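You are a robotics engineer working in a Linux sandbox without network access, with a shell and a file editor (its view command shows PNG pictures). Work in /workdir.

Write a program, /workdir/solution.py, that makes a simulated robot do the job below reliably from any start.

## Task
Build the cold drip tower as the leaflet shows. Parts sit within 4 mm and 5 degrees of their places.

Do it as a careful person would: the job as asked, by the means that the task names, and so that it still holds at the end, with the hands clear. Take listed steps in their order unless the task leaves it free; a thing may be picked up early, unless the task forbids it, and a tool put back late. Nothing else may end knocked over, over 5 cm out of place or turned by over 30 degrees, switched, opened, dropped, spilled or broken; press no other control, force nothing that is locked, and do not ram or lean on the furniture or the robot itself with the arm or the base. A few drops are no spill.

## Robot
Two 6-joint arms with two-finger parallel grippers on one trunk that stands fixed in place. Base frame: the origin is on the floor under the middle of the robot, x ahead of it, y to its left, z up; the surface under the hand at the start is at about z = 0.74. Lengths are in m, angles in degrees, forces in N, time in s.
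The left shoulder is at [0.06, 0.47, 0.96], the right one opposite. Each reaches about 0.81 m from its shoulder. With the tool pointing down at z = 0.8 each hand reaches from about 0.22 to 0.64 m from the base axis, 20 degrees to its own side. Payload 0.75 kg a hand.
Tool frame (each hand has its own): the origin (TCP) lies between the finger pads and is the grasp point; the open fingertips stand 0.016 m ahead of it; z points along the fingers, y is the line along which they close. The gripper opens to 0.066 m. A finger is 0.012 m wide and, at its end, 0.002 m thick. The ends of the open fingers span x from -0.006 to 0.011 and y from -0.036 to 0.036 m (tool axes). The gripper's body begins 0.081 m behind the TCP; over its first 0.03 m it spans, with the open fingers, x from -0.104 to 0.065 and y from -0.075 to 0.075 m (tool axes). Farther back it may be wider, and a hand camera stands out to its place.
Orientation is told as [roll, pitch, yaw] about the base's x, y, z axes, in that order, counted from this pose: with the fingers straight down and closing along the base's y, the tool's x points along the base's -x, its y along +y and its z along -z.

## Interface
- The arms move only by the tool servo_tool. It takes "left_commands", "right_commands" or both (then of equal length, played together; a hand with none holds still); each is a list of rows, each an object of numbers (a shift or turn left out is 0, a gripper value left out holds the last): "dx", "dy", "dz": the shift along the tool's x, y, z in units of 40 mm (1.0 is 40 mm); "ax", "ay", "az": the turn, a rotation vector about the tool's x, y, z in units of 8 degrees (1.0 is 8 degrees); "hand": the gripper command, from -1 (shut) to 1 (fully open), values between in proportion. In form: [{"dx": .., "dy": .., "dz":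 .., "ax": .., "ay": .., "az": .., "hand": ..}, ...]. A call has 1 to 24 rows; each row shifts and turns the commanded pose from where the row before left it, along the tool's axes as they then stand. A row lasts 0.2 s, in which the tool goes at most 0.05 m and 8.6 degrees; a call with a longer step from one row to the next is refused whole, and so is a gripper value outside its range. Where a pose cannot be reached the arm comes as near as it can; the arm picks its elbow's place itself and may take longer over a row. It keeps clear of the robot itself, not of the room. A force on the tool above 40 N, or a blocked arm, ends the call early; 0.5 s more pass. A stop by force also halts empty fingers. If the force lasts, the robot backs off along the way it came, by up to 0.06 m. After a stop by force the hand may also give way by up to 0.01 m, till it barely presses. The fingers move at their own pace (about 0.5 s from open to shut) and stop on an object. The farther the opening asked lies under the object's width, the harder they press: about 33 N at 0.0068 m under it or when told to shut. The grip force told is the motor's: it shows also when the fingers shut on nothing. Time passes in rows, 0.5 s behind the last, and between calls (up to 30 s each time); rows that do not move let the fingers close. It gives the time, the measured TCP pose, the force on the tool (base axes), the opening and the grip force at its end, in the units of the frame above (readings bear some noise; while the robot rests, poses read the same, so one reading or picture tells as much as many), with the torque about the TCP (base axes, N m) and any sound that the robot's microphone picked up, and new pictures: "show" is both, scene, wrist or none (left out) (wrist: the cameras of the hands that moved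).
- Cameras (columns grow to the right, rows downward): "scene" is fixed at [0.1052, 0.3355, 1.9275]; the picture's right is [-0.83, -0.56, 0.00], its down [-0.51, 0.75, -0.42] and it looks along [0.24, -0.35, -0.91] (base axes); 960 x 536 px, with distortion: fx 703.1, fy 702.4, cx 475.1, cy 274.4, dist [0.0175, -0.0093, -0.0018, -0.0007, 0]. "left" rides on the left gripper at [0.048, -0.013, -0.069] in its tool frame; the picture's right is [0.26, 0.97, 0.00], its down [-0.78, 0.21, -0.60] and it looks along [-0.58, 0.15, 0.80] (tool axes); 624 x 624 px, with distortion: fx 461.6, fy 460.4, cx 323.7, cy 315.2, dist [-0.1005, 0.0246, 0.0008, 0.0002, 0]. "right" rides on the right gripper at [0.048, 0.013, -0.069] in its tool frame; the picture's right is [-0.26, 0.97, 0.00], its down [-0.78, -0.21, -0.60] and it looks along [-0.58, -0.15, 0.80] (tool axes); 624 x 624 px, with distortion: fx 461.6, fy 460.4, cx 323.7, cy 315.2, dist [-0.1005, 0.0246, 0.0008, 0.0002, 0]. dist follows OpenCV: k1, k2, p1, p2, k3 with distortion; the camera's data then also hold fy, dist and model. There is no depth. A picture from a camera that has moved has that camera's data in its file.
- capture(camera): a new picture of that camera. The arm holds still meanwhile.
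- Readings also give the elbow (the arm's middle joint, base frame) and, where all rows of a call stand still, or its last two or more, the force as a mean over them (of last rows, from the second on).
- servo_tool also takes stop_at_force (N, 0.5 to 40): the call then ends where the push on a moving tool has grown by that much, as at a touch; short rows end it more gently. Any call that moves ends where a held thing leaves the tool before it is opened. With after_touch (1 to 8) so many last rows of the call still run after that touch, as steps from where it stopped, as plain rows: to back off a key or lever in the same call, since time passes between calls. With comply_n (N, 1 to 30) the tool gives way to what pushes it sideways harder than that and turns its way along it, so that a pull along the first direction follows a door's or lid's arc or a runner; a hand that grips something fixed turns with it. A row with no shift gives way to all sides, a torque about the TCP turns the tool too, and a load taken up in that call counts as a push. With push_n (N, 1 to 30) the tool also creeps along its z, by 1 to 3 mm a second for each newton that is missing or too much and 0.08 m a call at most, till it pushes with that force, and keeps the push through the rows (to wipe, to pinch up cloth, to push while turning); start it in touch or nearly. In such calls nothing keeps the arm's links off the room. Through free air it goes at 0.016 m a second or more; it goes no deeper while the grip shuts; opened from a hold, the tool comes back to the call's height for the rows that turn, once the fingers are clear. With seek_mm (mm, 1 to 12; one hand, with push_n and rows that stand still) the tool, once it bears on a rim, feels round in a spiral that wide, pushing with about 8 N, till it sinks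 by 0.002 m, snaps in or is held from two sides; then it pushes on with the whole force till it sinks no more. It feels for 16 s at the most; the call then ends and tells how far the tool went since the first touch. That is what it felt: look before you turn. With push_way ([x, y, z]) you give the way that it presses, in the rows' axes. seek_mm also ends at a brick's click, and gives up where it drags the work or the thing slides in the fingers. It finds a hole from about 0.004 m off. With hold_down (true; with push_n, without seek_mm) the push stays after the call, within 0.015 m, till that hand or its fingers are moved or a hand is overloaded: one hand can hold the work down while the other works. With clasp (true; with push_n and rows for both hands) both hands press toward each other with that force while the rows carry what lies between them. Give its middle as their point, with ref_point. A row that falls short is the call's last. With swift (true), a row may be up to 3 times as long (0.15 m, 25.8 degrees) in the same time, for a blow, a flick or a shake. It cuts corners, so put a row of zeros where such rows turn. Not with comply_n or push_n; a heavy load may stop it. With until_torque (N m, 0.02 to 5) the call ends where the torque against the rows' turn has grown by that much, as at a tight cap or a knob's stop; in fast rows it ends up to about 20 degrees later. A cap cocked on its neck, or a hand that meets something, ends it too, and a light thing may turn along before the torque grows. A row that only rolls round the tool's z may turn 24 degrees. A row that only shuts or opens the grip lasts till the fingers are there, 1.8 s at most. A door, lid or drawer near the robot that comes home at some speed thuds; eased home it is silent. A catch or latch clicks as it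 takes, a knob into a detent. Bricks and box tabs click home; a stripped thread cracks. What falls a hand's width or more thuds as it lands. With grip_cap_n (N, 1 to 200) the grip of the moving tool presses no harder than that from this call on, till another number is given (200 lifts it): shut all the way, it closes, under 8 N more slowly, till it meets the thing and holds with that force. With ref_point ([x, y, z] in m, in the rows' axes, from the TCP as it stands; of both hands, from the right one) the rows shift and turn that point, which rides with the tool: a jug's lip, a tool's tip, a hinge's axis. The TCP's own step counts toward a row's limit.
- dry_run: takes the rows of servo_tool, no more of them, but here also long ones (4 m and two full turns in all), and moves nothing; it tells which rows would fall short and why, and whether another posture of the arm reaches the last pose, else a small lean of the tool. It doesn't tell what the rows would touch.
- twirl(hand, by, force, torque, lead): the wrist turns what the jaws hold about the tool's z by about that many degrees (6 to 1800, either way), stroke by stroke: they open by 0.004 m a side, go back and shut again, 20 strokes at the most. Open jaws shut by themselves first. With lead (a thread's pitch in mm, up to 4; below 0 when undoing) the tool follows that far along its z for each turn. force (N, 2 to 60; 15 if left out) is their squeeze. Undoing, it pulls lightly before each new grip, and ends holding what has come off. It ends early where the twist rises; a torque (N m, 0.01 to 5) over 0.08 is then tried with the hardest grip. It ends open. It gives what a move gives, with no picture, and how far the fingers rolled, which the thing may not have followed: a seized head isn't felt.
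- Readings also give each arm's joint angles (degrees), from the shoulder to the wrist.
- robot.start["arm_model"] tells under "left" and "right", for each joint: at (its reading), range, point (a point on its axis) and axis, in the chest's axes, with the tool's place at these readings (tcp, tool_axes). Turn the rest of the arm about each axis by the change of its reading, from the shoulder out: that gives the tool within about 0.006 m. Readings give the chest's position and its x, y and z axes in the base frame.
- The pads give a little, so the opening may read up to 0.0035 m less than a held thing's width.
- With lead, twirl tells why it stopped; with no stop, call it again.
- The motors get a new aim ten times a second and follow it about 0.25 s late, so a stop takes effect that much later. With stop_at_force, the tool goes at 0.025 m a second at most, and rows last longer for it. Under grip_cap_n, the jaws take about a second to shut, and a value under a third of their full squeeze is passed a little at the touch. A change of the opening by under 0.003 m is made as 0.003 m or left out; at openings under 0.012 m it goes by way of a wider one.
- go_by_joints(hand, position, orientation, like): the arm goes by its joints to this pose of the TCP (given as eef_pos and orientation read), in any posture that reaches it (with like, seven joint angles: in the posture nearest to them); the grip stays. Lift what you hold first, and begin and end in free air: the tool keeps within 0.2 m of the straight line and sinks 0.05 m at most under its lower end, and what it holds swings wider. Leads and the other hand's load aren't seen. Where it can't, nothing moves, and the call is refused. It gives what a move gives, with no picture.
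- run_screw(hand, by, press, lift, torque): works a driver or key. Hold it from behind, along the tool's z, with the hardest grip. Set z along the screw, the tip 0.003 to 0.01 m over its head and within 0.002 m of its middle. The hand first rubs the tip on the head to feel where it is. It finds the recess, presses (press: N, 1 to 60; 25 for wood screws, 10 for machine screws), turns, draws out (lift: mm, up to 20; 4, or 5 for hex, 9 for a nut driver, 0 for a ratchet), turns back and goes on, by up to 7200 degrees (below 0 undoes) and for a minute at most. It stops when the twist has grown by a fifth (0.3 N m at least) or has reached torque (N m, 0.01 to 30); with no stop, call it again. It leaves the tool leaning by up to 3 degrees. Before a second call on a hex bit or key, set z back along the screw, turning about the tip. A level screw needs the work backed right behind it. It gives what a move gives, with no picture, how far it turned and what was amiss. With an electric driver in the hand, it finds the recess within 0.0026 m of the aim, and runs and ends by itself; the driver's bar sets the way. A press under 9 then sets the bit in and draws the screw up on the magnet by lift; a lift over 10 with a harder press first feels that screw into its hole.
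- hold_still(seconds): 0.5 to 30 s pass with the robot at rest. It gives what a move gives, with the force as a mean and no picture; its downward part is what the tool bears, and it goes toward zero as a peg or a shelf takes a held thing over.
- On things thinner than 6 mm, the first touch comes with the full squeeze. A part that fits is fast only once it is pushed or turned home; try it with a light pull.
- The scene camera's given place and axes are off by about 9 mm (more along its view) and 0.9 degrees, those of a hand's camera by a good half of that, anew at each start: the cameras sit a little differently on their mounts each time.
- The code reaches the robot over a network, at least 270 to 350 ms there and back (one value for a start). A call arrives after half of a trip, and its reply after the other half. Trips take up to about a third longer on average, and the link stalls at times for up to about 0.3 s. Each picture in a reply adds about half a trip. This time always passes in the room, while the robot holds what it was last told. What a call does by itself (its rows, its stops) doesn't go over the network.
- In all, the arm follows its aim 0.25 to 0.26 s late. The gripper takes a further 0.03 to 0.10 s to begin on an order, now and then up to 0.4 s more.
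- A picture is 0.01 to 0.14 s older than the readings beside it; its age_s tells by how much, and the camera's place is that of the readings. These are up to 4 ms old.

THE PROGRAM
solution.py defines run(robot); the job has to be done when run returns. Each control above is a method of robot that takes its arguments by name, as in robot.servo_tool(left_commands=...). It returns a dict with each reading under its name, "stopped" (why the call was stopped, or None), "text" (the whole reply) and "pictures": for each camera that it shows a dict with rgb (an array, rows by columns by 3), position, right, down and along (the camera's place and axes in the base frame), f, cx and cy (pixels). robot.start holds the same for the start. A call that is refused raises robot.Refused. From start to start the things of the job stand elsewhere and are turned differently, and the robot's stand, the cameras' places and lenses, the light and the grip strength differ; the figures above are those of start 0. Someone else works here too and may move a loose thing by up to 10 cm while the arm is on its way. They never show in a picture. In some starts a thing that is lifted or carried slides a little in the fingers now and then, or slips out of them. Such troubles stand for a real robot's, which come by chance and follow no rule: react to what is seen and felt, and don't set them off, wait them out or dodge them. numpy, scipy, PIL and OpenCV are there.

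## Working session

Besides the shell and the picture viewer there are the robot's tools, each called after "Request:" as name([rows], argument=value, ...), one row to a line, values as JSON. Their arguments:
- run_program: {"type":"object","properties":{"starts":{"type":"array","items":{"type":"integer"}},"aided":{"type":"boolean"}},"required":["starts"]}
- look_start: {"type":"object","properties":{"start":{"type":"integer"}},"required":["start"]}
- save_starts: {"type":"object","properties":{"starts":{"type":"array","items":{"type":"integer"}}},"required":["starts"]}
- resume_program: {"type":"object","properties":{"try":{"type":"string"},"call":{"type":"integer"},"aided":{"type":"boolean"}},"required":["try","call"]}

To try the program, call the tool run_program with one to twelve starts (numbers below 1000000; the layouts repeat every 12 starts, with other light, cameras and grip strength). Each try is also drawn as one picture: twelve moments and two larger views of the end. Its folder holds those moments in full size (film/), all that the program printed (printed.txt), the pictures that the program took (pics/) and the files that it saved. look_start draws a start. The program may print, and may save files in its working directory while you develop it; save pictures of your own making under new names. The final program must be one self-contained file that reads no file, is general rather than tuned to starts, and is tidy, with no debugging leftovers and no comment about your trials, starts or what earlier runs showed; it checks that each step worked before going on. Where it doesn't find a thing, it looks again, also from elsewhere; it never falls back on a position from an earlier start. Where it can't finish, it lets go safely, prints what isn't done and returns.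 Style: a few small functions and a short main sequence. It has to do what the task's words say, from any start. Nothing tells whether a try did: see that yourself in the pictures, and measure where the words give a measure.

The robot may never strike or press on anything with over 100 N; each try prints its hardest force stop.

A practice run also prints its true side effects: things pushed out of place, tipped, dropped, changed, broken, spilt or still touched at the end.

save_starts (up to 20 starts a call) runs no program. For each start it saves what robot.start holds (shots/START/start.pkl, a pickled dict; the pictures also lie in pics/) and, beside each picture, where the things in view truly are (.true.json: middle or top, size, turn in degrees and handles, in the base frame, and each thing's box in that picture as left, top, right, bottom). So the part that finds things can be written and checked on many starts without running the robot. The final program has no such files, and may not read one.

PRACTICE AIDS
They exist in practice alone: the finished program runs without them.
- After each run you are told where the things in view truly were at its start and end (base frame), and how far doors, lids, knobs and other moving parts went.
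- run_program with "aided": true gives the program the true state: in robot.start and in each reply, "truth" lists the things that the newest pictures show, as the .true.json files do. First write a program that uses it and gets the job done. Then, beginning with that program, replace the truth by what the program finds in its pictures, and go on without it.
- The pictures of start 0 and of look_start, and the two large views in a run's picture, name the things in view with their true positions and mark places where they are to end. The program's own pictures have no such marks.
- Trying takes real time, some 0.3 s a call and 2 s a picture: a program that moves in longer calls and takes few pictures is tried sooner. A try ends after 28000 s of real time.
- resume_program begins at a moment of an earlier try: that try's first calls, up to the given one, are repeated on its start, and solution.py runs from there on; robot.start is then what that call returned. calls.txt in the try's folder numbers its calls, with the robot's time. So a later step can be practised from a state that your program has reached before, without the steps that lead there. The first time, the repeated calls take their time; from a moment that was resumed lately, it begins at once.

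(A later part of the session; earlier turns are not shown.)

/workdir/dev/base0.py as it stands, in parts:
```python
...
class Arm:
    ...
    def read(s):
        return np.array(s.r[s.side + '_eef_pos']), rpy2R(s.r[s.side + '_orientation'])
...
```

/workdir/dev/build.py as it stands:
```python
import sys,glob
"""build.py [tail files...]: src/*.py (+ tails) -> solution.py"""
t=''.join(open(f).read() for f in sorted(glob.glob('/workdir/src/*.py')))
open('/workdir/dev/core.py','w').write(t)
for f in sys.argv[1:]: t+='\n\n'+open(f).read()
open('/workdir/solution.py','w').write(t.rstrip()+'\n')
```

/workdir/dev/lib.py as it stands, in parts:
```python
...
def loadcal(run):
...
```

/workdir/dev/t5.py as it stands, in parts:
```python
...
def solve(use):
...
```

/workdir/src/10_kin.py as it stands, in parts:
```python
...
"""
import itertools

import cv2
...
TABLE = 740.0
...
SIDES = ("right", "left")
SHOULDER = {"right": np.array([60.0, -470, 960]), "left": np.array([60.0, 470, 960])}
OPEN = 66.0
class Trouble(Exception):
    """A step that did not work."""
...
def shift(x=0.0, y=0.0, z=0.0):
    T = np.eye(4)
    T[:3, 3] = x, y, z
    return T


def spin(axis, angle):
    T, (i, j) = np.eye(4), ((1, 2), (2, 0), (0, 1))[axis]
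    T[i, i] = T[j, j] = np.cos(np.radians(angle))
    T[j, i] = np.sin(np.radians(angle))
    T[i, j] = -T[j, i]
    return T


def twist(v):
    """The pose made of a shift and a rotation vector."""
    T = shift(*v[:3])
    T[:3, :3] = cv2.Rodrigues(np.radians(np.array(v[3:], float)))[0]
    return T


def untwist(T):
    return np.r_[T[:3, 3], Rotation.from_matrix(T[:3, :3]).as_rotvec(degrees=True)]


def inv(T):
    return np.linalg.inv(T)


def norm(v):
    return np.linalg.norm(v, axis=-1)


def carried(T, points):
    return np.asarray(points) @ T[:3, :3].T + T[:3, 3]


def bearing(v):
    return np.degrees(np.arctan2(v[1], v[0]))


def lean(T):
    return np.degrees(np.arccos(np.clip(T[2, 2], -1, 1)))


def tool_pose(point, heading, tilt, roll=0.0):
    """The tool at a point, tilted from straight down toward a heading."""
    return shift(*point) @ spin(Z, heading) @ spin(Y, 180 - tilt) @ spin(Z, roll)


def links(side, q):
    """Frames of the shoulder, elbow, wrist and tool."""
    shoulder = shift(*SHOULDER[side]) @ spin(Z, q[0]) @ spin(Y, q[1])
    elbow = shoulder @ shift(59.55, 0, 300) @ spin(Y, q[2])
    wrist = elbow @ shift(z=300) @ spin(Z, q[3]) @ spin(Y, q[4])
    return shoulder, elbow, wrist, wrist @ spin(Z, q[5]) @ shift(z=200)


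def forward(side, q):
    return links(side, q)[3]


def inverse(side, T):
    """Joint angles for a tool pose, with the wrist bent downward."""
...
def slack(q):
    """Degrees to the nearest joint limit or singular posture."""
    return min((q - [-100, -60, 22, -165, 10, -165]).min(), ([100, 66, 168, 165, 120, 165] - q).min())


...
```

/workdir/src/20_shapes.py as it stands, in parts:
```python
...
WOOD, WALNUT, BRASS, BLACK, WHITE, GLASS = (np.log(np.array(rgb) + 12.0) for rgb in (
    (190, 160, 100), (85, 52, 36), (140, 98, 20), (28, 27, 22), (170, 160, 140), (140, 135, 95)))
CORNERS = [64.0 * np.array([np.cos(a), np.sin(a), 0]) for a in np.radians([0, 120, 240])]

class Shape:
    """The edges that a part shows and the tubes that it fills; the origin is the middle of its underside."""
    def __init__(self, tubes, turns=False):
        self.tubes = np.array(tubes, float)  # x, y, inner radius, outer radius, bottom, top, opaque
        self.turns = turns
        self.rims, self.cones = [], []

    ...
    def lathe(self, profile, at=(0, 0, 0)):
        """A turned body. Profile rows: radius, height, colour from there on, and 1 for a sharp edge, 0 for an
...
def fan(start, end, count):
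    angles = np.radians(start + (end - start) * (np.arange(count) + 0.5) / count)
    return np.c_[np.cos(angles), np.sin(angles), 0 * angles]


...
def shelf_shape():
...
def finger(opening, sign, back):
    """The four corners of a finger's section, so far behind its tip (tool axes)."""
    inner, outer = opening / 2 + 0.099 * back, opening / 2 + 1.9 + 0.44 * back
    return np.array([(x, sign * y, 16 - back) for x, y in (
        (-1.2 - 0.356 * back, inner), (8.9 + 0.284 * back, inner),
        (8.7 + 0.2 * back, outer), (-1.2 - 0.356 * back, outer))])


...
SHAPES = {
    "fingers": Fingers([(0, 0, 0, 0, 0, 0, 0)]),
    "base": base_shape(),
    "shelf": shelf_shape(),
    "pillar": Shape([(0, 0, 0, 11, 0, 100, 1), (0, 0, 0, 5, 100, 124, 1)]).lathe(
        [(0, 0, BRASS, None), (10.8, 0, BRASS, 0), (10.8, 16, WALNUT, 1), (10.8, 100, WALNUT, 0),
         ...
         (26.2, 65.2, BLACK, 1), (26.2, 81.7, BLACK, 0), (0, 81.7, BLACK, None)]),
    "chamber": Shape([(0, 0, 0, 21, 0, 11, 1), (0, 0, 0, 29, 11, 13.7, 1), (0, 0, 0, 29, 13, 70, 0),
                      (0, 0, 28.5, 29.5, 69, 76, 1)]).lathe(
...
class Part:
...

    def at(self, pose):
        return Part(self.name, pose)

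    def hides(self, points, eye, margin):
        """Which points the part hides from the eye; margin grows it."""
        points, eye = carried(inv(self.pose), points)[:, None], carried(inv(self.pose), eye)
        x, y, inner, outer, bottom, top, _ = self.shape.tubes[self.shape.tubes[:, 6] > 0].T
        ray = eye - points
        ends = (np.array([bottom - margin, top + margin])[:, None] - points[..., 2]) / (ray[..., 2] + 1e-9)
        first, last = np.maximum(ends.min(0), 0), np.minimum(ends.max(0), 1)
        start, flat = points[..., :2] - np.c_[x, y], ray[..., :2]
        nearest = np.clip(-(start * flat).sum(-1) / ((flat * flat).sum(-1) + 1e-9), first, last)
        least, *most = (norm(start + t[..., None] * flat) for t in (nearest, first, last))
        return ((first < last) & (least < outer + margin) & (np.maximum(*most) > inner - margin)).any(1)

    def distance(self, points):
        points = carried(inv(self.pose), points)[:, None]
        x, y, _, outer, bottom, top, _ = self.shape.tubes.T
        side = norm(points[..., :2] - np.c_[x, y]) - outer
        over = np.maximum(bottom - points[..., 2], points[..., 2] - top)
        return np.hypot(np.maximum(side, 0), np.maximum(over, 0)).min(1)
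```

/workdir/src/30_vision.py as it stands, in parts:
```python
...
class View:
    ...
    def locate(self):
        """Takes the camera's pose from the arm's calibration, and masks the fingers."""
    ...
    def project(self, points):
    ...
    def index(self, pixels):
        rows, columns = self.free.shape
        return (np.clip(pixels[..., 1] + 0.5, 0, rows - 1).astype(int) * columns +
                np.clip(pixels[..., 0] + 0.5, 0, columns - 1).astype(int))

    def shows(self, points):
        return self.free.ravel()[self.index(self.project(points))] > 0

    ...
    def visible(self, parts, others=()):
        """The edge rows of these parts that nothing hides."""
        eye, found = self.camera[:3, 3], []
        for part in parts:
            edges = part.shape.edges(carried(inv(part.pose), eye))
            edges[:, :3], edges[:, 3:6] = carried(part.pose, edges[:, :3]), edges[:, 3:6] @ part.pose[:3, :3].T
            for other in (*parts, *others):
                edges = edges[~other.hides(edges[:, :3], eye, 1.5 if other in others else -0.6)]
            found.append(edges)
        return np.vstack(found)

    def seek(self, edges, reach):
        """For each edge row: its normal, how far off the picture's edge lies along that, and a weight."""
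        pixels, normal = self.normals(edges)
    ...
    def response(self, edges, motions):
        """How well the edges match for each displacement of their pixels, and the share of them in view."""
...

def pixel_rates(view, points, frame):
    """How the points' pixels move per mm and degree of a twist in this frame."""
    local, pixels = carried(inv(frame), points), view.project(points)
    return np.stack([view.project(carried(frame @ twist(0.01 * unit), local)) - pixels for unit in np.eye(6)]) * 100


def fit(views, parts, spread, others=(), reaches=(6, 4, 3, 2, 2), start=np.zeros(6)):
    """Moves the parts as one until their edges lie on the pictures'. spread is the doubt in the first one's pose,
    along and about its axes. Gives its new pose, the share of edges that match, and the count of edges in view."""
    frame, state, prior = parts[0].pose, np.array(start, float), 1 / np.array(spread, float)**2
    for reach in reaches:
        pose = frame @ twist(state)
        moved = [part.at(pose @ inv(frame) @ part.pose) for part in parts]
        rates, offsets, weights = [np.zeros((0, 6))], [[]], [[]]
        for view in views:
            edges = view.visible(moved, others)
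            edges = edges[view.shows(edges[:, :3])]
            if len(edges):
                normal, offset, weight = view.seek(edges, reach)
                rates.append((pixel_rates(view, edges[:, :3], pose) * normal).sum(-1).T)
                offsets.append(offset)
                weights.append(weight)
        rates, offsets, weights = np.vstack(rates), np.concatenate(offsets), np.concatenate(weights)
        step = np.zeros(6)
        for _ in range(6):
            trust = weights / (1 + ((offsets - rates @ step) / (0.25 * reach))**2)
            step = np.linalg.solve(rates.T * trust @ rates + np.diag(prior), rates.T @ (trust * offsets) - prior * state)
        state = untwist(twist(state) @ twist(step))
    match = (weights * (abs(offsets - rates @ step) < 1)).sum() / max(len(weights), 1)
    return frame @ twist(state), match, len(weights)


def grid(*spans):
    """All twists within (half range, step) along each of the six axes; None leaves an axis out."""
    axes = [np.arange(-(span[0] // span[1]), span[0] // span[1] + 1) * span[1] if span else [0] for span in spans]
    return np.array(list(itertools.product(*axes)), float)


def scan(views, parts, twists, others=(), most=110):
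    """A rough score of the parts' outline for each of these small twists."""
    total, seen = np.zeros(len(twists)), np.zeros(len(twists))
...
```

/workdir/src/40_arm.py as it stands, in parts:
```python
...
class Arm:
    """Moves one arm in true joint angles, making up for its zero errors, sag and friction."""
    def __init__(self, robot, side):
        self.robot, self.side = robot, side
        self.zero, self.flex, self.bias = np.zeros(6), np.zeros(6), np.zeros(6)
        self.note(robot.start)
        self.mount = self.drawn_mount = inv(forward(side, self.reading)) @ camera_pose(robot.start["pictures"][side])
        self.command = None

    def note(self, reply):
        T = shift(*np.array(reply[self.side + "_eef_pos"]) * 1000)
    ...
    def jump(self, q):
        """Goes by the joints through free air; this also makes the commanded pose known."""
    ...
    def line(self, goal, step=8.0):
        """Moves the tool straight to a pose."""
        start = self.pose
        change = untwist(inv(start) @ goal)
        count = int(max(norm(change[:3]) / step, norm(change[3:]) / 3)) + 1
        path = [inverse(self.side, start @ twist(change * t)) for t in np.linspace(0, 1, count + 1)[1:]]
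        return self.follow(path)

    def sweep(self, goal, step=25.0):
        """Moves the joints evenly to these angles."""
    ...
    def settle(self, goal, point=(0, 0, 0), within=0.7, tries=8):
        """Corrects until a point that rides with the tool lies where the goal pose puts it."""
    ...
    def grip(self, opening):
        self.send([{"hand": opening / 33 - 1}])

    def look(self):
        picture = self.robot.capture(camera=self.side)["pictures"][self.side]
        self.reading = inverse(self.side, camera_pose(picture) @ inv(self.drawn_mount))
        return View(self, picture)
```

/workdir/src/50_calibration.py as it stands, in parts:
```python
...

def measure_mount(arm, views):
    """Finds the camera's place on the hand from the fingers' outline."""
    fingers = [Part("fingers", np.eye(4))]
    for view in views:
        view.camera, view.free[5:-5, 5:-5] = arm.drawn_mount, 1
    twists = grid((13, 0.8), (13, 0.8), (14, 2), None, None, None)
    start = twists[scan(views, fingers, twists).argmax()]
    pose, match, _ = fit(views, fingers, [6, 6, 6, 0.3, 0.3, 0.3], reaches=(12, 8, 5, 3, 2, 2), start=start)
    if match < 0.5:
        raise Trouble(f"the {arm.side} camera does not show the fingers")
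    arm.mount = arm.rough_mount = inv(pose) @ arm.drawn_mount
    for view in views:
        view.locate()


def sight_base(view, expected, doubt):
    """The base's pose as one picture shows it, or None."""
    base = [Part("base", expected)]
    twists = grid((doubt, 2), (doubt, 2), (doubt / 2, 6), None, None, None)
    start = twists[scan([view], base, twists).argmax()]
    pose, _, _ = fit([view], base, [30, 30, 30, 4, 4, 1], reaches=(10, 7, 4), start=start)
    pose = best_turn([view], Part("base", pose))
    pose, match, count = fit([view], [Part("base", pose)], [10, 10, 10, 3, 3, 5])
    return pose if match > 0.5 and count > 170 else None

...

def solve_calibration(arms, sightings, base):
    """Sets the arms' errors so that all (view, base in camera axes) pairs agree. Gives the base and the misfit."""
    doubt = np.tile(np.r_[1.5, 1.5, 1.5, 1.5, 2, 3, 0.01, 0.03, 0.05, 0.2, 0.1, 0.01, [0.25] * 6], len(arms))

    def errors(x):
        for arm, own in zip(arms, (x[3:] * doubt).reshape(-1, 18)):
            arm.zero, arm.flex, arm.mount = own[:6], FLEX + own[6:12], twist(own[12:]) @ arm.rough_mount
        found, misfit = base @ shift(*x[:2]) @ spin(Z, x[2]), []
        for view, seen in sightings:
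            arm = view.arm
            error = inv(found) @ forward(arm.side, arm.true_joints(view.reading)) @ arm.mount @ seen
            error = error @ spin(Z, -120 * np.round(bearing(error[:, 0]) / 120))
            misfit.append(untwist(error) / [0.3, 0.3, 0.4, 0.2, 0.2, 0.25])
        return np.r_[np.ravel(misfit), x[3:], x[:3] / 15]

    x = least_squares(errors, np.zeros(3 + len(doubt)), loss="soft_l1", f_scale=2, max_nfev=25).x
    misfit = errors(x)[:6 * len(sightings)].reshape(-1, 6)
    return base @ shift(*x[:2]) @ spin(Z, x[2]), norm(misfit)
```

```bash
cd /workdir; cp -r src src_v1; python3 - <<'E'
s=open('src/10_kin.py').read()
s=s.replace("import itertools\n","import functools\nimport itertools\n")
s=s.replace('''def tool_pose(''','''def upright(T, height):
    """The pose stood level at this height."""
    return shift(T[0, 3], T[1, 3], height) @ spin(Z, bearing(T[:, 0]))


def tool_pose(''')
open('src/10_kin.py','w').write(s)

s=open('src/20_shapes.py').read()
s=s.replace('''        self.turns = turns
''','''        self.turns, self.height = turns, self.tubes[:, 5].max()
        self.radius = (norm(self.tubes[:, :2]) + self.tubes[:, 3]).max()
        self.surface = np.vstack([fan(0, 360, 6 + int(outer / 3)) * outer + [x, y, z]
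                                  for x, y, _, outer, bottom, top, _ in self.tubes
                                  for z in np.linspace(bottom, top, int((top - bottom) / 20) + 2)])
''')
s=s.replace('''(0, 0, 0, 29, 13, 70, 0),''','''(0, 0, 26, 28.5, 13, 76, 0),''')
s=s.replace('''    "shelf": shelf_shape(),
''','''    "board": Shape([(0, 0, 0, 34, -12, 0, 0), (0, 0, 0, 5, 0, 11, 0)]),
    "shelf": shelf_shape(),
    "hub": Shape([(0, 0, 24, 40, 0, 12, 1)]).lathe(
        [(24, 0, WALNUT, None), (40, 0, WALNUT, 0), (40, 12, WALNUT, 0), (24, 12, WALNUT, 0), (24, 0, WALNUT, 0),
         (40, 0, WALNUT, None)]),
''')
i=s.index('    def at(self, pose)')
s=s[:i]+'''    def at(self, pose):
        return Part(self.name, pose)

    @property
    def middle(self):
        return carried(self.pose, [0, 0, self.shape.height / 2])

    def local(self, points):
        return (points - self.pose[:3, 3]) @ self.pose[:3, :3]

    def hides(self, points, eye, margin):
        """Which points the part hides from the eye; margin grows it."""
        points, eye = self.local(points)[:, None], self.local(eye)
        x, y, inner, outer, bottom, top, _ = self.shape.tubes[self.shape.tubes[:, 6] > 0].T
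        ray = eye - points
        ends = (np.array([bottom - margin, top + margin])[:, None] - points[..., 2]) / (ray[..., 2] + 1e-9)
        first, last = np.maximum(ends.min(0), 0), np.minimum(ends.max(0), 1)
        start, flat = points[..., :2] - np.c_[x, y], ray[..., :2]
        nearest = np.clip(-(start * flat).sum(-1) / ((flat * flat).sum(-1) + 1e-9), first, last)
        least, *most = (norm(start + t[..., None] * flat) for t in (nearest, first, last))
        return ((first < last) & (least < outer + margin) & (np.maximum(*most) > inner - margin)).any(1)

    def gap(self, points, radii=0):
        """The least distance to these balls, up to FAR."""
        points, radii = self.local(points), np.zeros(len(points)) + radii
        near = np.maximum(norm(points[:, :2]) - self.shape.radius, points[:, 2] - self.shape.height) - radii < FAR
        if not near.any():
            return FAR
        x, y, inner, outer, bottom, top, _ = self.shape.tubes.T
        out, z = np.hypot(points[near, :1] - x, points[near, 1:2] - y), points[near, 2:]
        side, over = np.maximum(out - outer, inner - out).clip(0), np.maximum(bottom - z, z - top).clip(0)
        return min(FAR, (np.hypot(side, over) - radii[near, None]).min())


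'''
s=s.replace("CORNERS = [","FAR = 60.0\nCORNERS = [")
open('src/20_shapes.py','w').write(s)

s=open('src/30_vision.py').read()
s=s.replace('''        eye, found = self.camera[:3, 3], []
        for part in parts:
            edges = part.shape.edges(carried(inv(part.pose), eye))
            edges[:, :3], edges[:, 3:6] = carried(part.pose, edges[:, :3]), edges[:, 3:6] @ part.pose[:3, :3].T
            for other in (*parts, *others):
                edges = edges[~other.hides(edges[:, :3], eye, 1.5 if other in others else -0.6)]
            found.append(edges)
        return np.vstack(found)
''','''        eye, found = self.camera[:3, 3], []
        for part in parts:
            edges = part.shape.edges(part.local(eye))
            edges[:, :3], edges[:, 3:6] = carried(part.pose, edges[:, :3]), edges[:, 3:6] @ part.pose[:3, :3].T
            sight = np.linspace(eye, part.middle, 25)
            for other in (*parts, *others):
                if other.gap(sight, max(part.shape.radius, part.shape.height / 2)) < 25:
                    edges = edges[~other.hides(edges[:, :3], eye, 1.5 if other in others else -0.6)]
            found.append(edges)
        return np.vstack(found)
''')
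i=s.index('def pixel_rates')
s=s[:i]+'''def pixel_rates(view, points, frame):
    """How the points' pixels move per mm and degree of a twist in this frame."""
    axes = frame[:3, :3].T[:, None]
    motions = np.vstack([axes + 0 * points, np.cross(np.radians(axes), points - frame[:3, 3])])
    return (view.project(points + 0.01 * motions) - view.project(points)) * 100


def fit(views, parts, frame, spread, others=(), reaches=(8, 5, 3, 2, 2), start=np.zeros(6)):
    """Moves the parts as one until their edges lie on the pictures'; spread is the doubt along and about the frame's
    axes. Gives the motion, the share of the edges that match, and the count of edges in view."""
    state, prior = np.array(start, float), 1 / np.array(spread, float)**2
    for reach in reaches:
        pose = frame @ twist(state)
        moved = [part.at(pose @ inv(frame) @ part.pose) for part in parts]
        rates, offsets, weights = [np.zeros((0, 6))], [[]], [[]]
        for view in views:
            edges = view.visible(moved, others)
            edges = edges[view.shows(edges[:, :3])]
            if len(edges):
                normal, offset, weight = view.seek(edges, reach)
                rates.append((pixel_rates(view, edges[:, :3], pose) * normal).sum(-1).T)
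                offsets.append(offset)
                weights.append(weight)
        rates, offsets, weights = np.vstack(rates), np.concatenate(offsets), np.concatenate(weights)
        step = np.zeros(6)
        for _ in range(6):
            trust = weights / (1 + ((offsets - rates @ step) / (0.25 * reach))**2)
            step = np.linalg.solve(rates.T * trust @ rates + np.diag(prior), rates.T @ (trust * offsets) - prior * state)
        state = untwist(twist(state) @ twist(step))
    match = (weights * (abs(offsets - rates @ step) < 1.2)).sum() / max(len(weights), 1)
    return frame @ twist(state) @ inv(frame), match, len(weights)


def grid(**spans):
    """All twists within (half range, step) along x, y, z and about u, v, w."""
    axes = [np.arange(-(half // step), half // step + 1) * step for half, step in (spans.get(a, (0, 1)) for a in "xyzuvw")]
    return np.stack(np.meshgrid(*axes), -1).reshape(-1, 6).astype(float)


def scan(views, parts, frame, twists, others=(), most=110):
    """The best of these small twists by a rough score of the parts' outline, and that score."""
    total, seen = np.zeros(len(twists)), np.zeros(len(twists))
    for view in views:
        edges = view.visible(parts, others)
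        edges = edges[::len(edges) // most + 1]
        if len(edges):
            score, share = view.response(edges, np.tensordot(twists, pixel_rates(view, edges[:, :3], frame), 1))
            total, seen = total + score, seen + share
    scores = total / (seen + 0.25)
    return twists[scores.argmax()], scores.max()


def best_turn(views, part, others=()):
    """A three-cornered part turned about its axis to where it fits best."""
    turned = [part.at(part.pose @ spin(Z, angle)) for angle in np.arange(-60, 60, 3)]
    return max(turned, key=lambda p: scan(views, [p], p.pose, grid(w=(1, 1)), others, 400)[1])


def facing(views, part):
    return [view for view in views if view.shows(part.middle)]


def search(views, name, rests, places, others, count):
    """The likeliest parts of a kind that lie in one of these poses near one of these places, each with its match."""
    tile, peaks, found = grid(x=(24, 3), y=(24, 3)), [], []
    for (x, y), rest in itertools.product(places, rests):
        part = Part("hub" if name == "shelf" else name, shift(x, y) @ rest)
        best, score = scan(facing(views, part), [part], shift(x, y), tile, others, 70)
        peaks.append((score, Part(name, twist(best) @ part.pose)))
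    for _, part in sorted(peaks, key=lambda peak: -peak[0]):
        if len(found) < count and all(norm(part.middle - other.middle) > 11 for _, other in found):
            seeing = facing(views, part)
            part = best_turn(seeing, part, others) if part.shape.turns else part
            found.append(refine(seeing, part, others))
    return found


def refine(views, part, others):
    """The match of a part on the table, and the part where it matches best."""
    turn = 4 if part.shape.turns or lean(part.pose) > 10 else 0.01
    move, match, count = fit(views, [part], shift(*part.middle), [4, 4, 0.01, 0.01, 0.01, turn], others, (5, 3, 2))
    return match * count / (count + 20), part.at(move @ part.pose)


'''
open('src/30_vision.py','w').write(s)

s=open('src/50_calibration.py').read()
i=s.index('def measure_mount'); j=s.index('def solve_calibration')
s=s[:i]+'''def measure_mount(arm, views):
    """Finds the camera's place on the hand from the fingers' outline."""
    fingers, tool = [Part("fingers", np.eye(4))], np.eye(4)
    for view in views:
        view.camera, view.free[5:-5, 5:-5] = arm.drawn_mount, 1
    start, _ = scan(views, fingers, tool, grid(x=(14, 0.8), y=(14, 0.8), z=(14, 2)))
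    move, match, _ = fit(views, fingers, tool, [6, 6, 6, 0.3, 0.3, 0.3], reaches=(12, 8, 5, 3, 2, 2), start=start)
    arm.mount = arm.rough_mount = inv(move) @ arm.drawn_mount
    for view in views:
        view.locate()
    if match < 0.5:
        raise Trouble(f"the {arm.side} camera does not show the fingers")


def sight_base(view, base):
    """The base in the camera's axes as one picture shows it, or None."""
    start, _ = scan([view], [base], base.pose, grid(x=(50, 2.5), y=(50, 2.5), z=(18, 6)))
    move, _, _ = fit([view], [base], base.pose, [30, 30, 30, 4, 4, 1], reaches=(10, 7, 4), start=start)
    base = best_turn([view], base.at(move @ base.pose))
    move, match, count = fit([view], [base], base.pose, [10, 10, 10, 3, 3, 5])
    return inv(view.camera) @ move @ base.pose if match > 0.5 and count > 200 else None


'''+s[j:]
open('src/50_calibration.py','w').write(s)

s=open('src/40_arm.py').read()
s=s.replace("        self.command = None\n\n    def note","        self.command = self.load = None\n\n    def note")
open('src/40_arm.py','w').write(s)
E
cat > src/60_room.py <<'E'
# ---------------------------------------------------------------- finding ways and grasps

BACK = 65  # how far short of a part the hand looks at it
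RISE = 35  # how far a part is lifted straight up
# Per part: the grasp's distance from its axis, the fingertips' height, the depth between them, the width there.
GRIPS = {"carafe": (0, 65, 10, 52.5), "pillar": (0, 76, 12, 22), "shelf": (50, 2.5, 6, 30), "chamber": (0, 64, 9, 59),
         "filter": (0, 55, 6, 14), "flask": (0, 75.5, 7, 55), "lid": (0, 18.5, 6, 18)}


def box(*spans):
    return list(itertools.product(*(np.linspace(low, high, int((high - low) / 17) + 2) for low, high in spans)))


@functools.cache
def hand_balls(opening):
    """Centres and radii of balls that cover the hand (tool axes)."""
    fingers = [np.linspace(*finger(opening, sign, back)[i:i + 2], 4)
               for sign in (-1, 1) for back in (0, 6, 13, 21, 30, 40, 50, 60, 68) for i in (0, 2)]
    body = (box((-22, 22), (opening / 2 + 7, opening / 2 + 30), (-78, -54)) + box((-22, 32), (0, 75), (-102, -78)) +
            box((-25, 25), (0, 25), (-140, -105)) + box((-104, -50), (0, 22), (-132, -100)) +
            box((42, 66), (0, 23), (-90, -65)))
    body = np.unique(np.vstack([body, np.array(body) * [1, -1, 1]]), axis=0)
    wrist = np.linspace([0, 0, -150], [0, 0, -200], 3)
    return np.vstack([*fingers, body, wrist]), np.repeat([0, 4, 42], [4 * len(fingers), len(body), len(wrist)])


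def grasps(name):
    """Tool poses in the part's axes, each with its cost."""
    out, tips, depth, _ = GRIPS[name]
    for tilt, heading in itertools.product((-10, 0, 10, 20, 30, 38, 46, 54, 62, 70), (0, 180) if out else (0,)):
        height = tips + depth * np.cos(np.radians(tilt)) + 5.6 * abs(np.sin(np.radians(tilt)))
        yield tool_pose((out, 0, height), heading, tilt) @ shift(-3.3, 0, depth - 16), (tilt - 8)**2 / 50


def approach_opening(name):
    return min(OPEN, GRIPS[name][3] + 17)


def release_opening(name):
    return min(OPEN, GRIPS[name][3] + 10)


class Room:
    """What stands on the table, and how the arms get about in it."""

    def __init__(self):
        self.tower, self.loose, self.board = [], [], []
        self.known = np.zeros((0, 2))

    def parts(self, but=()):
        return [part for part in self.tower + self.loose + self.board if part not in but]

    def furniture_gaps(self, points, radii):
        """Gaps to the table (or to what may stand on its unknown stretches), the robot's stand and the leaflet."""
        x, y, z = points.T
        known = (y > self.known[:, 1].min(initial=np.inf) - 150) & (y < self.known[:, 1].max(initial=-np.inf) + 200)
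        foot = np.where(abs(y[:, None] - self.known[:, 1]) < 110, self.known[:, 0] + 45, 0).max(1, initial=605)
        gaps = (z - np.where(known, TABLE - 8, 890), np.hypot((x - 180).clip(0), (z - 855).clip(0)) - 8,
                np.maximum(0.88 * (foot - x) + 0.47 * (z - TABLE), z - 1010))
        return [min(FAR, (gap - radii).min()) for gap in gaps]

    def gaps(self, arm, q, opening, load=None):
        """The gap between the arm in this posture and each thing."""
        _, elbow, wrist, tool = links(arm.side, q)
        centres, radii = hand_balls(round(opening))
        points = [carried(tool, centres), np.linspace(elbow[:3, 3], wrist[:3, 3], 8)]
        points = np.vstack(points + ([carried(tool @ load.pose, load.shape.surface)] if load else []))
        radii = np.r_[radii, [45] * 8, np.zeros(len(points) - len(radii) - 8)]
        return np.array(self.furniture_gaps(points, radii) + [part.gap(points, radii) for part in self.parts()])

    def route(self, arm, goal):
        """Postures by which the arm gets to the goal clear of everything."""
        ends = arm.joints, goal
        need = np.minimum(22, np.minimum(*(self.gaps(arm, q, arm.opening, arm.load) for q in ends)) - 2)

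        def detours(q):
            T = forward(arm.side, q)
            inward = -spin(Z, q[0])[:3, 0]
            found = [inverse(arm.side, shift(*(inward * back + [0, 0, up])) @ T)
                     for up, back in itertools.product((0, 45, 90, 150, 220, 300), (0, 70, 150, 240))]
            return [tuple(q)] + [tuple(via) for via in found[1:] if slack(via) > 0]

        @functools.cache
        def length(a, b):
            return norm(forward(arm.side, a)[:3, 3] - forward(arm.side, b)[:3, 3]) + 1.5 * abs(np.subtract(a, b)).max()

        @functools.cache
        def clear(a, b):
            path = np.linspace(a, b, int(length(a, b) / 14) + 2)
            return all((self.gaps(arm, q, arm.opening, arm.load) >= need).all()
                       for first in (2, 0, 1, 3) for q in path[first::4])

        ways = [(tuple(ends[0]), a, b, tuple(goal)) for a, b in itertools.product(*map(detours, ends))]
        for way in sorted(ways, key=lambda w: sum(map(length, w, w[1:]))):
            if clear(*way[:2]) and clear(*way[2:]) and clear(*way[1:3]):
                return [np.array(b) for a, b in zip(way, way[1:]) if a != b]
        raise Trouble(f"no free way for the {arm.side} arm")

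    def viewpoints(self, arm, target, distances, tilts, turns=(0, -20, 20, -40, 40), rolls=(0,)):
        """Free postures in which the hand's camera has the target just beyond the fingertips."""
        heading = bearing(target - SHOULDER[arm.side])
        for tilt, turn, distance, roll in itertools.product(tilts, turns, distances, rolls):
            tool = tool_pose((0, 0, 0), heading + turn, tilt, roll)
            q = inverse(arm.side, shift(*(target - carried(tool @ arm.mount @ spin(X, 11), [0, 0, distance]))) @ tool)
            if slack(q) > 5 and self.gaps(arm, q, OPEN).min() > 25:
                yield q

    def reach(self, arm, part, grasp, opening, rise):
        """The cost of this grasp on the part, and the part with its axes turned to the best side for it."""
        options, best = [], (np.inf, part)
        for turn in range(0, 360, 120 if part.shape.turns else 15):
            turned = part.at(part.pose @ spin(Z, turn))
            tool = turned.pose @ grasp
            if slack(inverse(arm.side, tool)) > 0:
                poses = tool, tool @ shift(z=-BACK / 2), tool @ shift(z=-BACK), shift(z=rise) @ tool
                path = np.array([inverse(arm.side, T) for T in poses])
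                least = min(map(slack, path))
                if least > 0 and np.ptp(path, axis=0).max() < 40:
                    options.append((max(0, 16 - least) + 0.04 * abs(path[0, [3, 5]]).sum(), turn, turned, path))
        for cost, _, turned, path in sorted(options):
            if cost < best[0]:
                gaps = np.min([self.gaps(arm, q, opening) for q in path], axis=0)
                cost += ((15 - gaps).clip(0)**2).sum() / 5 if gaps.min() > 2 else np.inf
                best = min(best, (cost, turned), key=lambda option: option[0])
        return best

    def spots(self, name, sides):
        """Free places on the table for a part, the handiest for these arms first."""
        shape, rated = SHAPES[name], []
        for x, y in itertools.product(range(300, 561, 20), range(-420, 421, 20)):
            gap = min(part.gap(np.array([[x, y, TABLE + z] for z in (5, 60)]), shape.radius) for part in self.parts())
            far = max(norm(SHOULDER[side][:2] - [x, y]) for side in sides)
            if gap > 15 and x > 275 + shape.radius and self.known[:, 1].min() < y < self.known[:, 1].max():
                rated.append((abs(far - 480) - 2 * gap, x, y))
        chosen = []
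        for _, x, y in sorted(rated):
            if all(norm(spot.pose[:2, 3] - [x, y]) > 45 for spot in chosen):
                chosen.append(Part(name, shift(x, y, TABLE)))
        return chosen


E
cat > src/70_builder.py <<'E'
# ---------------------------------------------------------------- looking and handling

PLACES = list(itertools.product(range(220, 770, 49), range(-600, 540, 49)))
RELAY = 45  # the cost of setting a part down on the way
NUDGES = [(0, 0), (0, 0), (1.8, 0), (-0.9, 1.6), (-0.9, -1.6), (-2.4, 0), (1.2, 2.1), (1.2, -2.1)]


def rests(name):
    """The poses in which a part stands upright."""
    return [shift(z=TABLE + z) for z in ((12, 0) if name == "pillar" else (0,))]


class Builder(Room):
    def __init__(self, robot):
        super().__init__()
        self.arms = [Arm(robot, side) for side in SIDES]
        self.working, self.surveys = None, 0

    def travel(self, arm, goal):
        if self.working not in (None, arm):
            self.park(self.working)
        self.working = arm
        for q in self.route(arm, goal):
            arm.sweep(q)

    def park(self, arm):
        self.travel(arm, parked(arm.side))
        self.working = None

    # ------------------------------------------------------------ the table

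    def overview(self, arm):
        """Pictures of the arm's half of the table, from other directions each time."""
        arm.grip(OPEN)
        turns = np.roll([0, 25, -25], -self.surveys)
        views, sign = [], np.sign(SHOULDER[arm.side][1])
        for x, y in ((340, 400), (580, 400), (580, 130), (340, 130)):
            target = np.array([x, sign * y, TABLE + 20])
            for q in self.viewpoints(arm, target, (400, 460), (-12, 0, 10, 20, 30), turns):
                self.travel(arm, q)
                views.append(arm.look())
                break
        return views

    def calibrate(self):
        """Finds the base and each arm's errors. Gives the pictures taken for it."""
        views, sightings, base = [], [], None
        for arm in self.arms:
            views += self.overview(arm)
            measure_mount(arm, [view for view in views if view.arm is arm])
        near = [place for place in PLACES if abs(place[1]) < 350]
        match, base = max((found for view in views for found in search([view], "base", rests("base"), near, (), 1)),
                          key=lambda found: found[0])
        if match < 0.3:
            raise Trouble("the base is not to be seen")
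        for arm in self.arms[::-1]:
            free = np.array(list(self.viewpoints(arm, base.middle, (250, 330, 410), (-10, 10, 25, 40), rolls=(-35, 0, 35))))
            used = [view.reading for view in views if view.arm is arm and view.shows(base.middle)] or [arm.reading]
            for _ in range(5):
                used.append(free[np.min([norm((free - q) * [2, 2, 2, 1, 1, 1]) for q in used], axis=0).argmax()])
                self.travel(arm, used[-1])
                views.append(arm.look())
        sightings = [(view, seen) for view in facing(views, base) if (seen := sight_base(view, base)) is not None]
        if min(sum(view.arm is arm for view, _ in sightings) for arm in self.arms) < 4:
            raise Trouble("too few pictures show the base")
        pose, misfit = solve_calibration(self.arms, sightings, base.pose)
        if np.sort(misfit)[-2] > 5:
            raise Trouble("the pictures of the base disagree")
        self.tower = [base.at(pose)]
        for view in views:
            view.locate()
        return views

    def find_loose(self, views, wanted):
        """Finds the wanted parts in the pictures. Tells whether all were found."""
        rated = [found for name in dict.fromkeys(wanted)
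                 for found in search(views, name, rests(name), PLACES, self.tower, 2 * wanted.count(name) + 2)]
        self.loose, missing = [], list(wanted)
        for match, part in sorted(rated, key=lambda found: -found[0]):
            inside = carried(part.pose, part.shape.surface * [0.7, 0.7, 1])
            if match > 0.3 and part.name in missing and all(other.gap(inside) > 1 for other in self.tower + self.loose):
                self.loose.append(part)
                missing.remove(part.name)
        rated = [refine(facing(views, part), part, self.parts([part])) for part in self.loose]
        self.loose = [part for match, part in rated if match > 0.4]
        self.board += [Part("board", part.pose) for part in self.loose if part.pose[2, 3] > TABLE + 10]
        self.known = np.vstack([self.known] + [part.pose[:2, 3] for part in self.parts()])
        return len(self.loose) == len(wanted)

    # ------------------------------------------------------------ planning a move

    def options(self, parts, opening, rise):
        """For each arm and grasp: the cost of the handiest of these parts, and that part turned to suit."""
        return {(arm, i): min(((*self.reach(arm, part, grasp, opening, rise), part) for part in parts),
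                              key=lambda option: option[0])
                for arm in self.arms for i, (grasp, _) in enumerate(grasps(parts[0].name))}

    def plan(self, seats, depth):
        """The next move toward the hardest of the seats: arm, grasp, part, goal, and whether that is the seat."""
        name = seats[0].name
        parts, choices = [part for part in self.loose if part.name == name], list(grasps(name))
        if not parts:
            raise Trouble(f"no {name} is to be seen")

        def cheapest(takes, puts):
            return min(((takes[key][0] + puts[key][0] + choices[key[1]][1], key) for key in takes),
                       key=lambda option: option[0])

        takes = self.options(parts, approach_opening(name), RISE)
        puts = max((self.options([seat], release_opening(name), depth + HOVER) for seat in seats),
                   key=lambda puts: cheapest(puts, puts)[0])
        moves = [(*cheapest(takes, puts), puts)]
        if moves[0][0] > RELAY + cheapest(takes, takes)[0] / 2 + cheapest(puts, puts)[0] / 2:
            for spot in self.spots(name, {cheapest(ends, ends)[1][0].side for ends in (takes, puts)})[:5]:
                stops = self.options([spot], approach_opening(name), RISE)
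                cost, key = cheapest(takes, stops)
                moves.append((cost + cheapest(stops, puts)[0] + RELAY, key, stops))
        cost, key, goals = min(moves, key=lambda move: move[0])
        if cost == np.inf:
            raise Trouble(f"the {name} is out of reach")
        _, turned, part = takes[key]
        part.pose = turned.pose
        return key[0], choices[key[1]][0], part, goals[key][1], goals is puts

    # ------------------------------------------------------------ measuring from close by

    def measure(self, view, parts, frame, twists, spread, others):
        """The motion that brings these parts onto the picture, how well they match then, and how many edges show."""
        start, _ = scan([view], parts, frame, twists, others, 160)
        return max((fit([view], parts, frame, spread, others, start=guess) for guess in (np.zeros(6), start)),
                   key=lambda found: found[1])

    def measure_part(self, view, part):
        twists = grid(x=(8, 0.8), y=(8, 0.8), w=(4 * part.shape.turns, 1))
        spread = [3, 3, 1, 0.2, 0.2, 3 if part.shape.turns else 0.01]
        move, match, count = self.measure(view, [part], part.pose, twists, spread, self.parts([part]))
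        if match < 0.4 or count < 30:
            raise Trouble(f"the {part.name} is not where it was")
        return move @ part.pose

    def measure_load(self, view):
        """Finds how the part sits in the fingers. Gives it as it is in the room."""
        arm = view.arm
        part = arm.load.at(view.hand @ arm.load.pose)
        twists = grid(x=(6, 0.75), z=(9, 0.75), v=(10, 1))
        spread = [1.5, 0.4, 1.5, 0.6, 3, 0.6]
        move, match, count = self.measure(view, [part], view.hand @ shift(3, 0, 8), twists, spread, self.parts())
        if match < 0.3:
            raise Trouble(f"the {part.name} is not to be seen in the hand")
        arm.load = part.at(inv(view.hand) @ move @ part.pose)
        return part.at(move @ part.pose)

    def measure_tower(self, view, others, height):
        """Gives the tower's shift as this picture shows it at a height."""
        frame = self.tower[0].pose @ shift(z=height - TABLE)
        twists = grid(x=(4, 0.8), y=(4, 0.8), w=(2, 1))
        move, match, count = self.measure(view, self.tower, frame, twists, [1, 1, 0.6, 0.1, 0.1, 0.6], others)
        if match < 0.3 and count > 60:
            raise Trouble("the tower is not where it was")
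        level = upright(move @ frame, height) @ inv(frame)
        for part in self.tower:
            part.pose = level @ part.pose
        return level

    # ------------------------------------------------------------ handling

    def take(self, arm, part, grasp):
        width = GRIPS[part.name][3]
        arm.grip(approach_opening(part.name))
        self.travel(arm, inverse(arm.side, part.pose @ grasp @ shift(z=-BACK)))
        part.pose = self.measure_part(arm.look(), part)
        tool = part.pose @ grasp
        for back in (28, 0):
            arm.line(tool @ shift(z=-back), 6)
            arm.settle(tool @ shift(z=-back), within=1.2, tries=4)
        held = inv(arm.pose) @ part.pose
        arm.grip(0)
        if not width - 5 < arm.opening < width + 2.5:
            raise Trouble(f"the fingers missed the {part.name}")
        self.loose.remove(part)
        arm.load = part.at(shift(y=-carried(held, inv(grasp @ shift(z=8))[:3, 3] * 0 + grasp[:3, 3])[1]) @ held)
        tool = arm.pose
        arm.line(shift(z=14) @ tool, 3)
        arm.line(shift(z=RISE) @ tool, 6)
        self.measure_load(arm.look())

    def put(self, arm, goal, depth):
        """Sets the load down on the table, or, with a depth to go in by, on the tower."""
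        self.travel(arm, inverse(arm.side, shift(z=depth + HOVER) @ goal.pose @ inv(arm.load.pose)))
        for nudge in NUDGES:
            view = arm.look()
            load = self.measure_load(view)
            if depth:
                goal.pose = self.measure_tower(view, self.loose + [load], goal.pose[2, 3]) @ goal.pose
            if self.lower(arm, goal.at(shift(*nudge) @ goal.pose), depth):
                break
            arm.line(shift(z=depth + HOVER + goal.pose[2, 3] - (arm.pose @ arm.load.pose)[2, 3]) @ arm.pose, 4)
        else:
            raise Trouble(f"the {goal.name} does not go in")
        self.let_go(arm)
        (self.tower if depth else self.loose).append(goal)
        seen = self.measure_part(arm.look(), goal)
        if not depth:
            goal.pose = upright(seen, TABLE)

    def lower(self, arm, goal, depth):
        """Lowers the load onto its place. Tells whether it got there."""
        tool, foot = goal.pose @ inv(arm.load.pose), arm.load.pose[:3, 3]
        arm.line(shift(z=depth + 4) @ tool, 5)
        arm.settle(shift(z=depth + 4) @ tool, foot)
        for height in ([depth - 6] if depth > 10 else []) + [-1]:
            arm.line(shift(z=height) @ tool, 2.5)
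            if carried(arm.pose, foot)[2] - goal.pose[2, 3] > max(height, 0) + 3.5:
                return False
        error = inv(goal.pose) @ self.measure_load(arm.look()).pose
        return error[2, 3] < 4 and lean(error) < 4

    def let_go(self, arm):
        arm.grip(release_opening(arm.load.name))
        arm.load, tool = None, arm.pose
        arm.line(tool @ shift(z=-25), 4)
        arm.line(tool @ shift(z=-BACK), 8)

    def install(self, name, offsets, depth):
        """Fills one more of these seats."""
        for _ in range(3):
            seats = [Part(name, self.tower[0].pose @ shift(*offset)) for offset in offsets]
            seats = [seat for seat in seats if all(norm(seat.middle - part.middle) > 5 or part.name != name for part in self.tower)]
            arm, grasp, part, goal, final = self.plan(seats, depth)
            self.take(arm, part, grasp)
            self.put(arm, goal, depth if final else 0)
            if final:
                return
        raise Trouble(f"the {name} does not get nearer to the tower")


def parked(side):
    sign = np.sign(SHOULDER[side][1])
    return inverse(side, tool_pose((330, 520 * sign, 1070), 10 * sign, 0))


HOVER = 20
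MIDDLE = [np.zeros(3)]
# The leaflet's steps: part, its seats, their height over the table, how far it goes in.
STEPS = [("carafe", MIDDLE, 21, 7), *[("pillar", CORNERS, 21, 15)] * 3, ("shelf", MIDDLE, 121, 26),
         ("chamber", MIDDLE, 122, 11), ("filter", MIDDLE, 135.7, 62.5), *[("pillar", CORNERS, 133, 14)] * 3,
         ("shelf", MIDDLE, 233, 26), ("flask", MIDDLE, 234, 11), ("lid", MIDDLE, 316, 8)]


def run(robot):
    builder = Builder(robot)
    for arm in builder.arms:
        arm.jump(parked(arm.side))
    builder.find_loose(builder.calibrate(), [step[0] for step in STEPS])
    for name, seats, height, depth in STEPS:
        builder.install(name, [seat + [0, 0, height] for seat in seats], depth)
    builder.park(builder.working)
E
python3 - <<'E'
s=open('/workdir/src/70_builder.py').read()
s=s.replace("shift(y=-carried(held, inv(grasp @ shift(z=8))[:3, 3] * 0 + grasp[:3, 3])[1]) @ held","shift(y=-carried(held, grasp[:3, 3])[1]) @ held")
open('/workdir/src/70_builder.py','w').write(s)
E
python3 dev/build.py; cat > dev/t7.py <<'E'
from lib import *
import time
for run in ('008_start9','008_start7','008_start4'):
    V,P=loadcal(run); V=[v for v in V if v.tag=='base']
    b=Builder.__new__(Builder); Room.__init__(b); b.tower=[p for p in P if p.name=='base']
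    t=time.time(); print(b.find_loose(V,[s[0] for s in STEPS]),time.time()-t)
    for p in b.loose:
        o=min((o for o in P if o.name==p.name),key=lambda o:norm(o.middle-p.middle)); print('  ',p.name,(p.middle-o.middle).round(1),len(facing(V,p)),round(refine(facing(V,p),p,b.parts([p]))[0],2))
E
python3 dev/t7.py
```

```text
False 36.18364429473877
   pillar [ 0.2  0.1 -0. ] 8 0.93
   shelf [-0.2  1.3 -0. ] 1 0.86
   shelf [ 0.7 -0.5 -0. ] 3 0.81
   pillar [ 0.9 -0.2 -0. ] 6 0.91
   flask [-1.5 -0.2  0. ] 11 0.73
   pillar [ 0.9 -0.2 -0. ] 7 0.89
   pillar [ 1.1  0.2 -0. ] 7 0.7
   chamber [-1.1  1.  -0. ] 7 0.65
   pillar [ 0.2  0.1 -0. ] 8 0.65
   filter [-0.7 -3.1  0. ] 9 0.63
   lid [-2.2  2.2 -0. ] 4 0.69
   pillar [ 0.9  0.5 -0. ] 7 0.89
False 51.25453543663025
   pillar [ 1.4 -0.5 -0. ] 8 0.93
   pillar [ 1.3 -0.1 -0. ] 5 0.88
   shelf [ 2.6 -0.8 -0. ] 2 0.83
   shelf [ 0.7 -0.2 -0. ] 4 0.77
   lid [-2.8 -0.3 -0. ] 9 0.78
   pillar [ 1.  -0.6 -0. ] 6 0.7
   flask [-1.7 -1.1  0. ] 6 0.64
   pillar [ 0.9 -0.6 -0. ] 7 0.64
   filter [-1.3 -0.7  0. ] 12 0.6
   carafe [-0.6  1.3 -0. ] 10 0.63
   pillar [ 1.  -1.2 -0. ] 5 0.79
False 44.57032918930054
   pillar [-0.   0.3 -0. ] 7 0.93
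   shelf [-1. -0. -0.] 3 0.86
   pillar [-0.5  0.3 -0. ] 5 0.81
   pillar [ 0.  1. -0.] 4 0.88
   flask [-1.3 -1.2  0. ] 12 0.77
   carafe [-1.2 -0.2 -0. ] 10 0.7
   lid [-1.4 -0.1 -0. ] 8 0.79
   pillar [-0.7  0.6 -0. ] 4 0.61
   filter [-0.9 -3.4  0. ] 6 0.64
```

```bash
cd /workdir; cat > dev/spy.py <<'E'
import pickle, time, traceback, sys, os
np.set_printoptions(linewidth=200, suppress=True, precision=1)
TRACE = open('trace.txt', 'w', buffering=1); T0 = time.time()
def log(*a): print('[%d %ds c%ds]' % (len(SPY.calls), time.time() - T0, time.process_time()), *a, file=TRACE)
class Spy:
    def __init__(s, robot):
        s.robot, s.start, s.Refused, s.calls, s.last = robot, robot.start, robot.Refused, [], robot.start
    def __getattr__(s, name):
        def call(**kw):
            r = getattr(s.robot, name)(**kw)
            s.calls.append((name, kw, {k: v for k, v in r.items() if k not in ('pictures', 'text')}))
            odd = [l for l in r['text'].split('\n') if l.strip() and not l.startswith(('left_', 'right_', 'chest', 'time'))]
            if name != 'capture' and (r.get('stopped') or any(w in r['text'] for w in ('short', 'sound', 'heard', 'thud', 'click'))): log('!!', name, r.get('stopped'), odd[:6])
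            s.last = r
            return r
        return call
VIEWS = []
def wrap(owner, name, after=None, before=None):
    f = getattr(owner, name) if not isinstance(owner, dict) else owner[name]
    def g(*a, **k):
        if before: before(*a, **k)
        r = f(*a, **k)
        if after: after(r, *a, **k)
        return r
    if isinstance(owner, dict): owner[name] = g
    else: setattr(owner, name, g)
def looked(v, self):
    r = SPY.last; p = dict(r['pictures'][self.side]); v.rgb = p['rgb']
    p['rgb'] = cv2.imencode('.png', p['rgb'])[1]
    VIEWS.append(dict(side=self.side, pic=p, reading=v.reading, opening=v.opening, truth=r.get('truth'), call=len(SPY.calls), tag=sys._getframe(2).f_code.co_name,
                      cal=(self.zero.copy(), self.flex.copy(), self.mount.copy(), self.drawn_mount.copy()), measures=[]))
    v.number = len(VIEWS) - 1
wrap(Arm, 'look', looked)
def measured(r, self, view, parts, frame, twists, spread, others):
    who = sys._getframe(2).f_code.co_name; pack = lambda L: [(p.name, p.pose.copy()) for p in L]
    VIEWS[view.number]['measures'].append(dict(who=who, parts=pack(parts), frame=frame, twists=twists if len(twists) < 9 else twists[[0, -1]], spread=spread, others=pack(others), result=r))
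    log('  view', view.number, who, parts[-1].name, untwist(inv(frame) @ r[0] @ frame), 'match %.2f n %d' % r[1:])
wrap(Builder, 'measure', measured)
def where(p): return '%s %s' % (p.name, p.pose[:3, 3].round())
wrap(Builder, 'plan', lambda r, *a: log('PLAN', r[0].side, 'tilt %.0f' % (180 - lean(r[1])), where(r[2]), 'hd %.0f' % bearing(-(r[2].pose @ r[1])[:, 0]), '->', where(r[3]), 'hd %.0f' % bearing(-(r[3].pose @ r[1])[:, 0]), 'final' if r[4] else 'RELAY'))
wrap(Builder, 'lower', lambda r, self, arm, goal, depth: log('  lowered', r, untwist(inv(goal.pose) @ arm.pose @ arm.load.pose), 'F', SPY.calls[-2][2].get(arm.side + '_force')))
wrap(Builder, 'find_loose', lambda r, self, *a: log('FOUND', r, '; '.join(map(where, self.tower[:1] + self.loose))))
wrap(Arm, 'settle', lambda r, self, *a, **k: log('    settled %.1f' % r))
wrap(Arm, 'grip', lambda r, self, o: log('    grip %.1f force %s' % (self.opening, SPY.last[self.side + '_finger_force'])) if o == 0 else None)
wrap(globals(), 'solve_calibration', lambda r, arms, *a: log('CAL', r[1], [(x.zero, x.mount[:3, 3]) for x in arms]))
_init = Trouble.__init__
def _trouble(self, *a): log('TROUBLE', *a); _init(self, *a)
Trouble.__init__ = _trouble
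_run = run
def run(robot):
    global SPY
    SPY = Spy(robot)
    try: _run(SPY)
    except Exception: log(traceback.format_exc()); print(traceback.format_exc()[-400:])
    finally:
        log('END'); pickle.dump((VIEWS, SPY.calls), open('log.pkl', 'wb'))
E
python3 dev/build.py dev/spy.py
```

```text
(no output)
```

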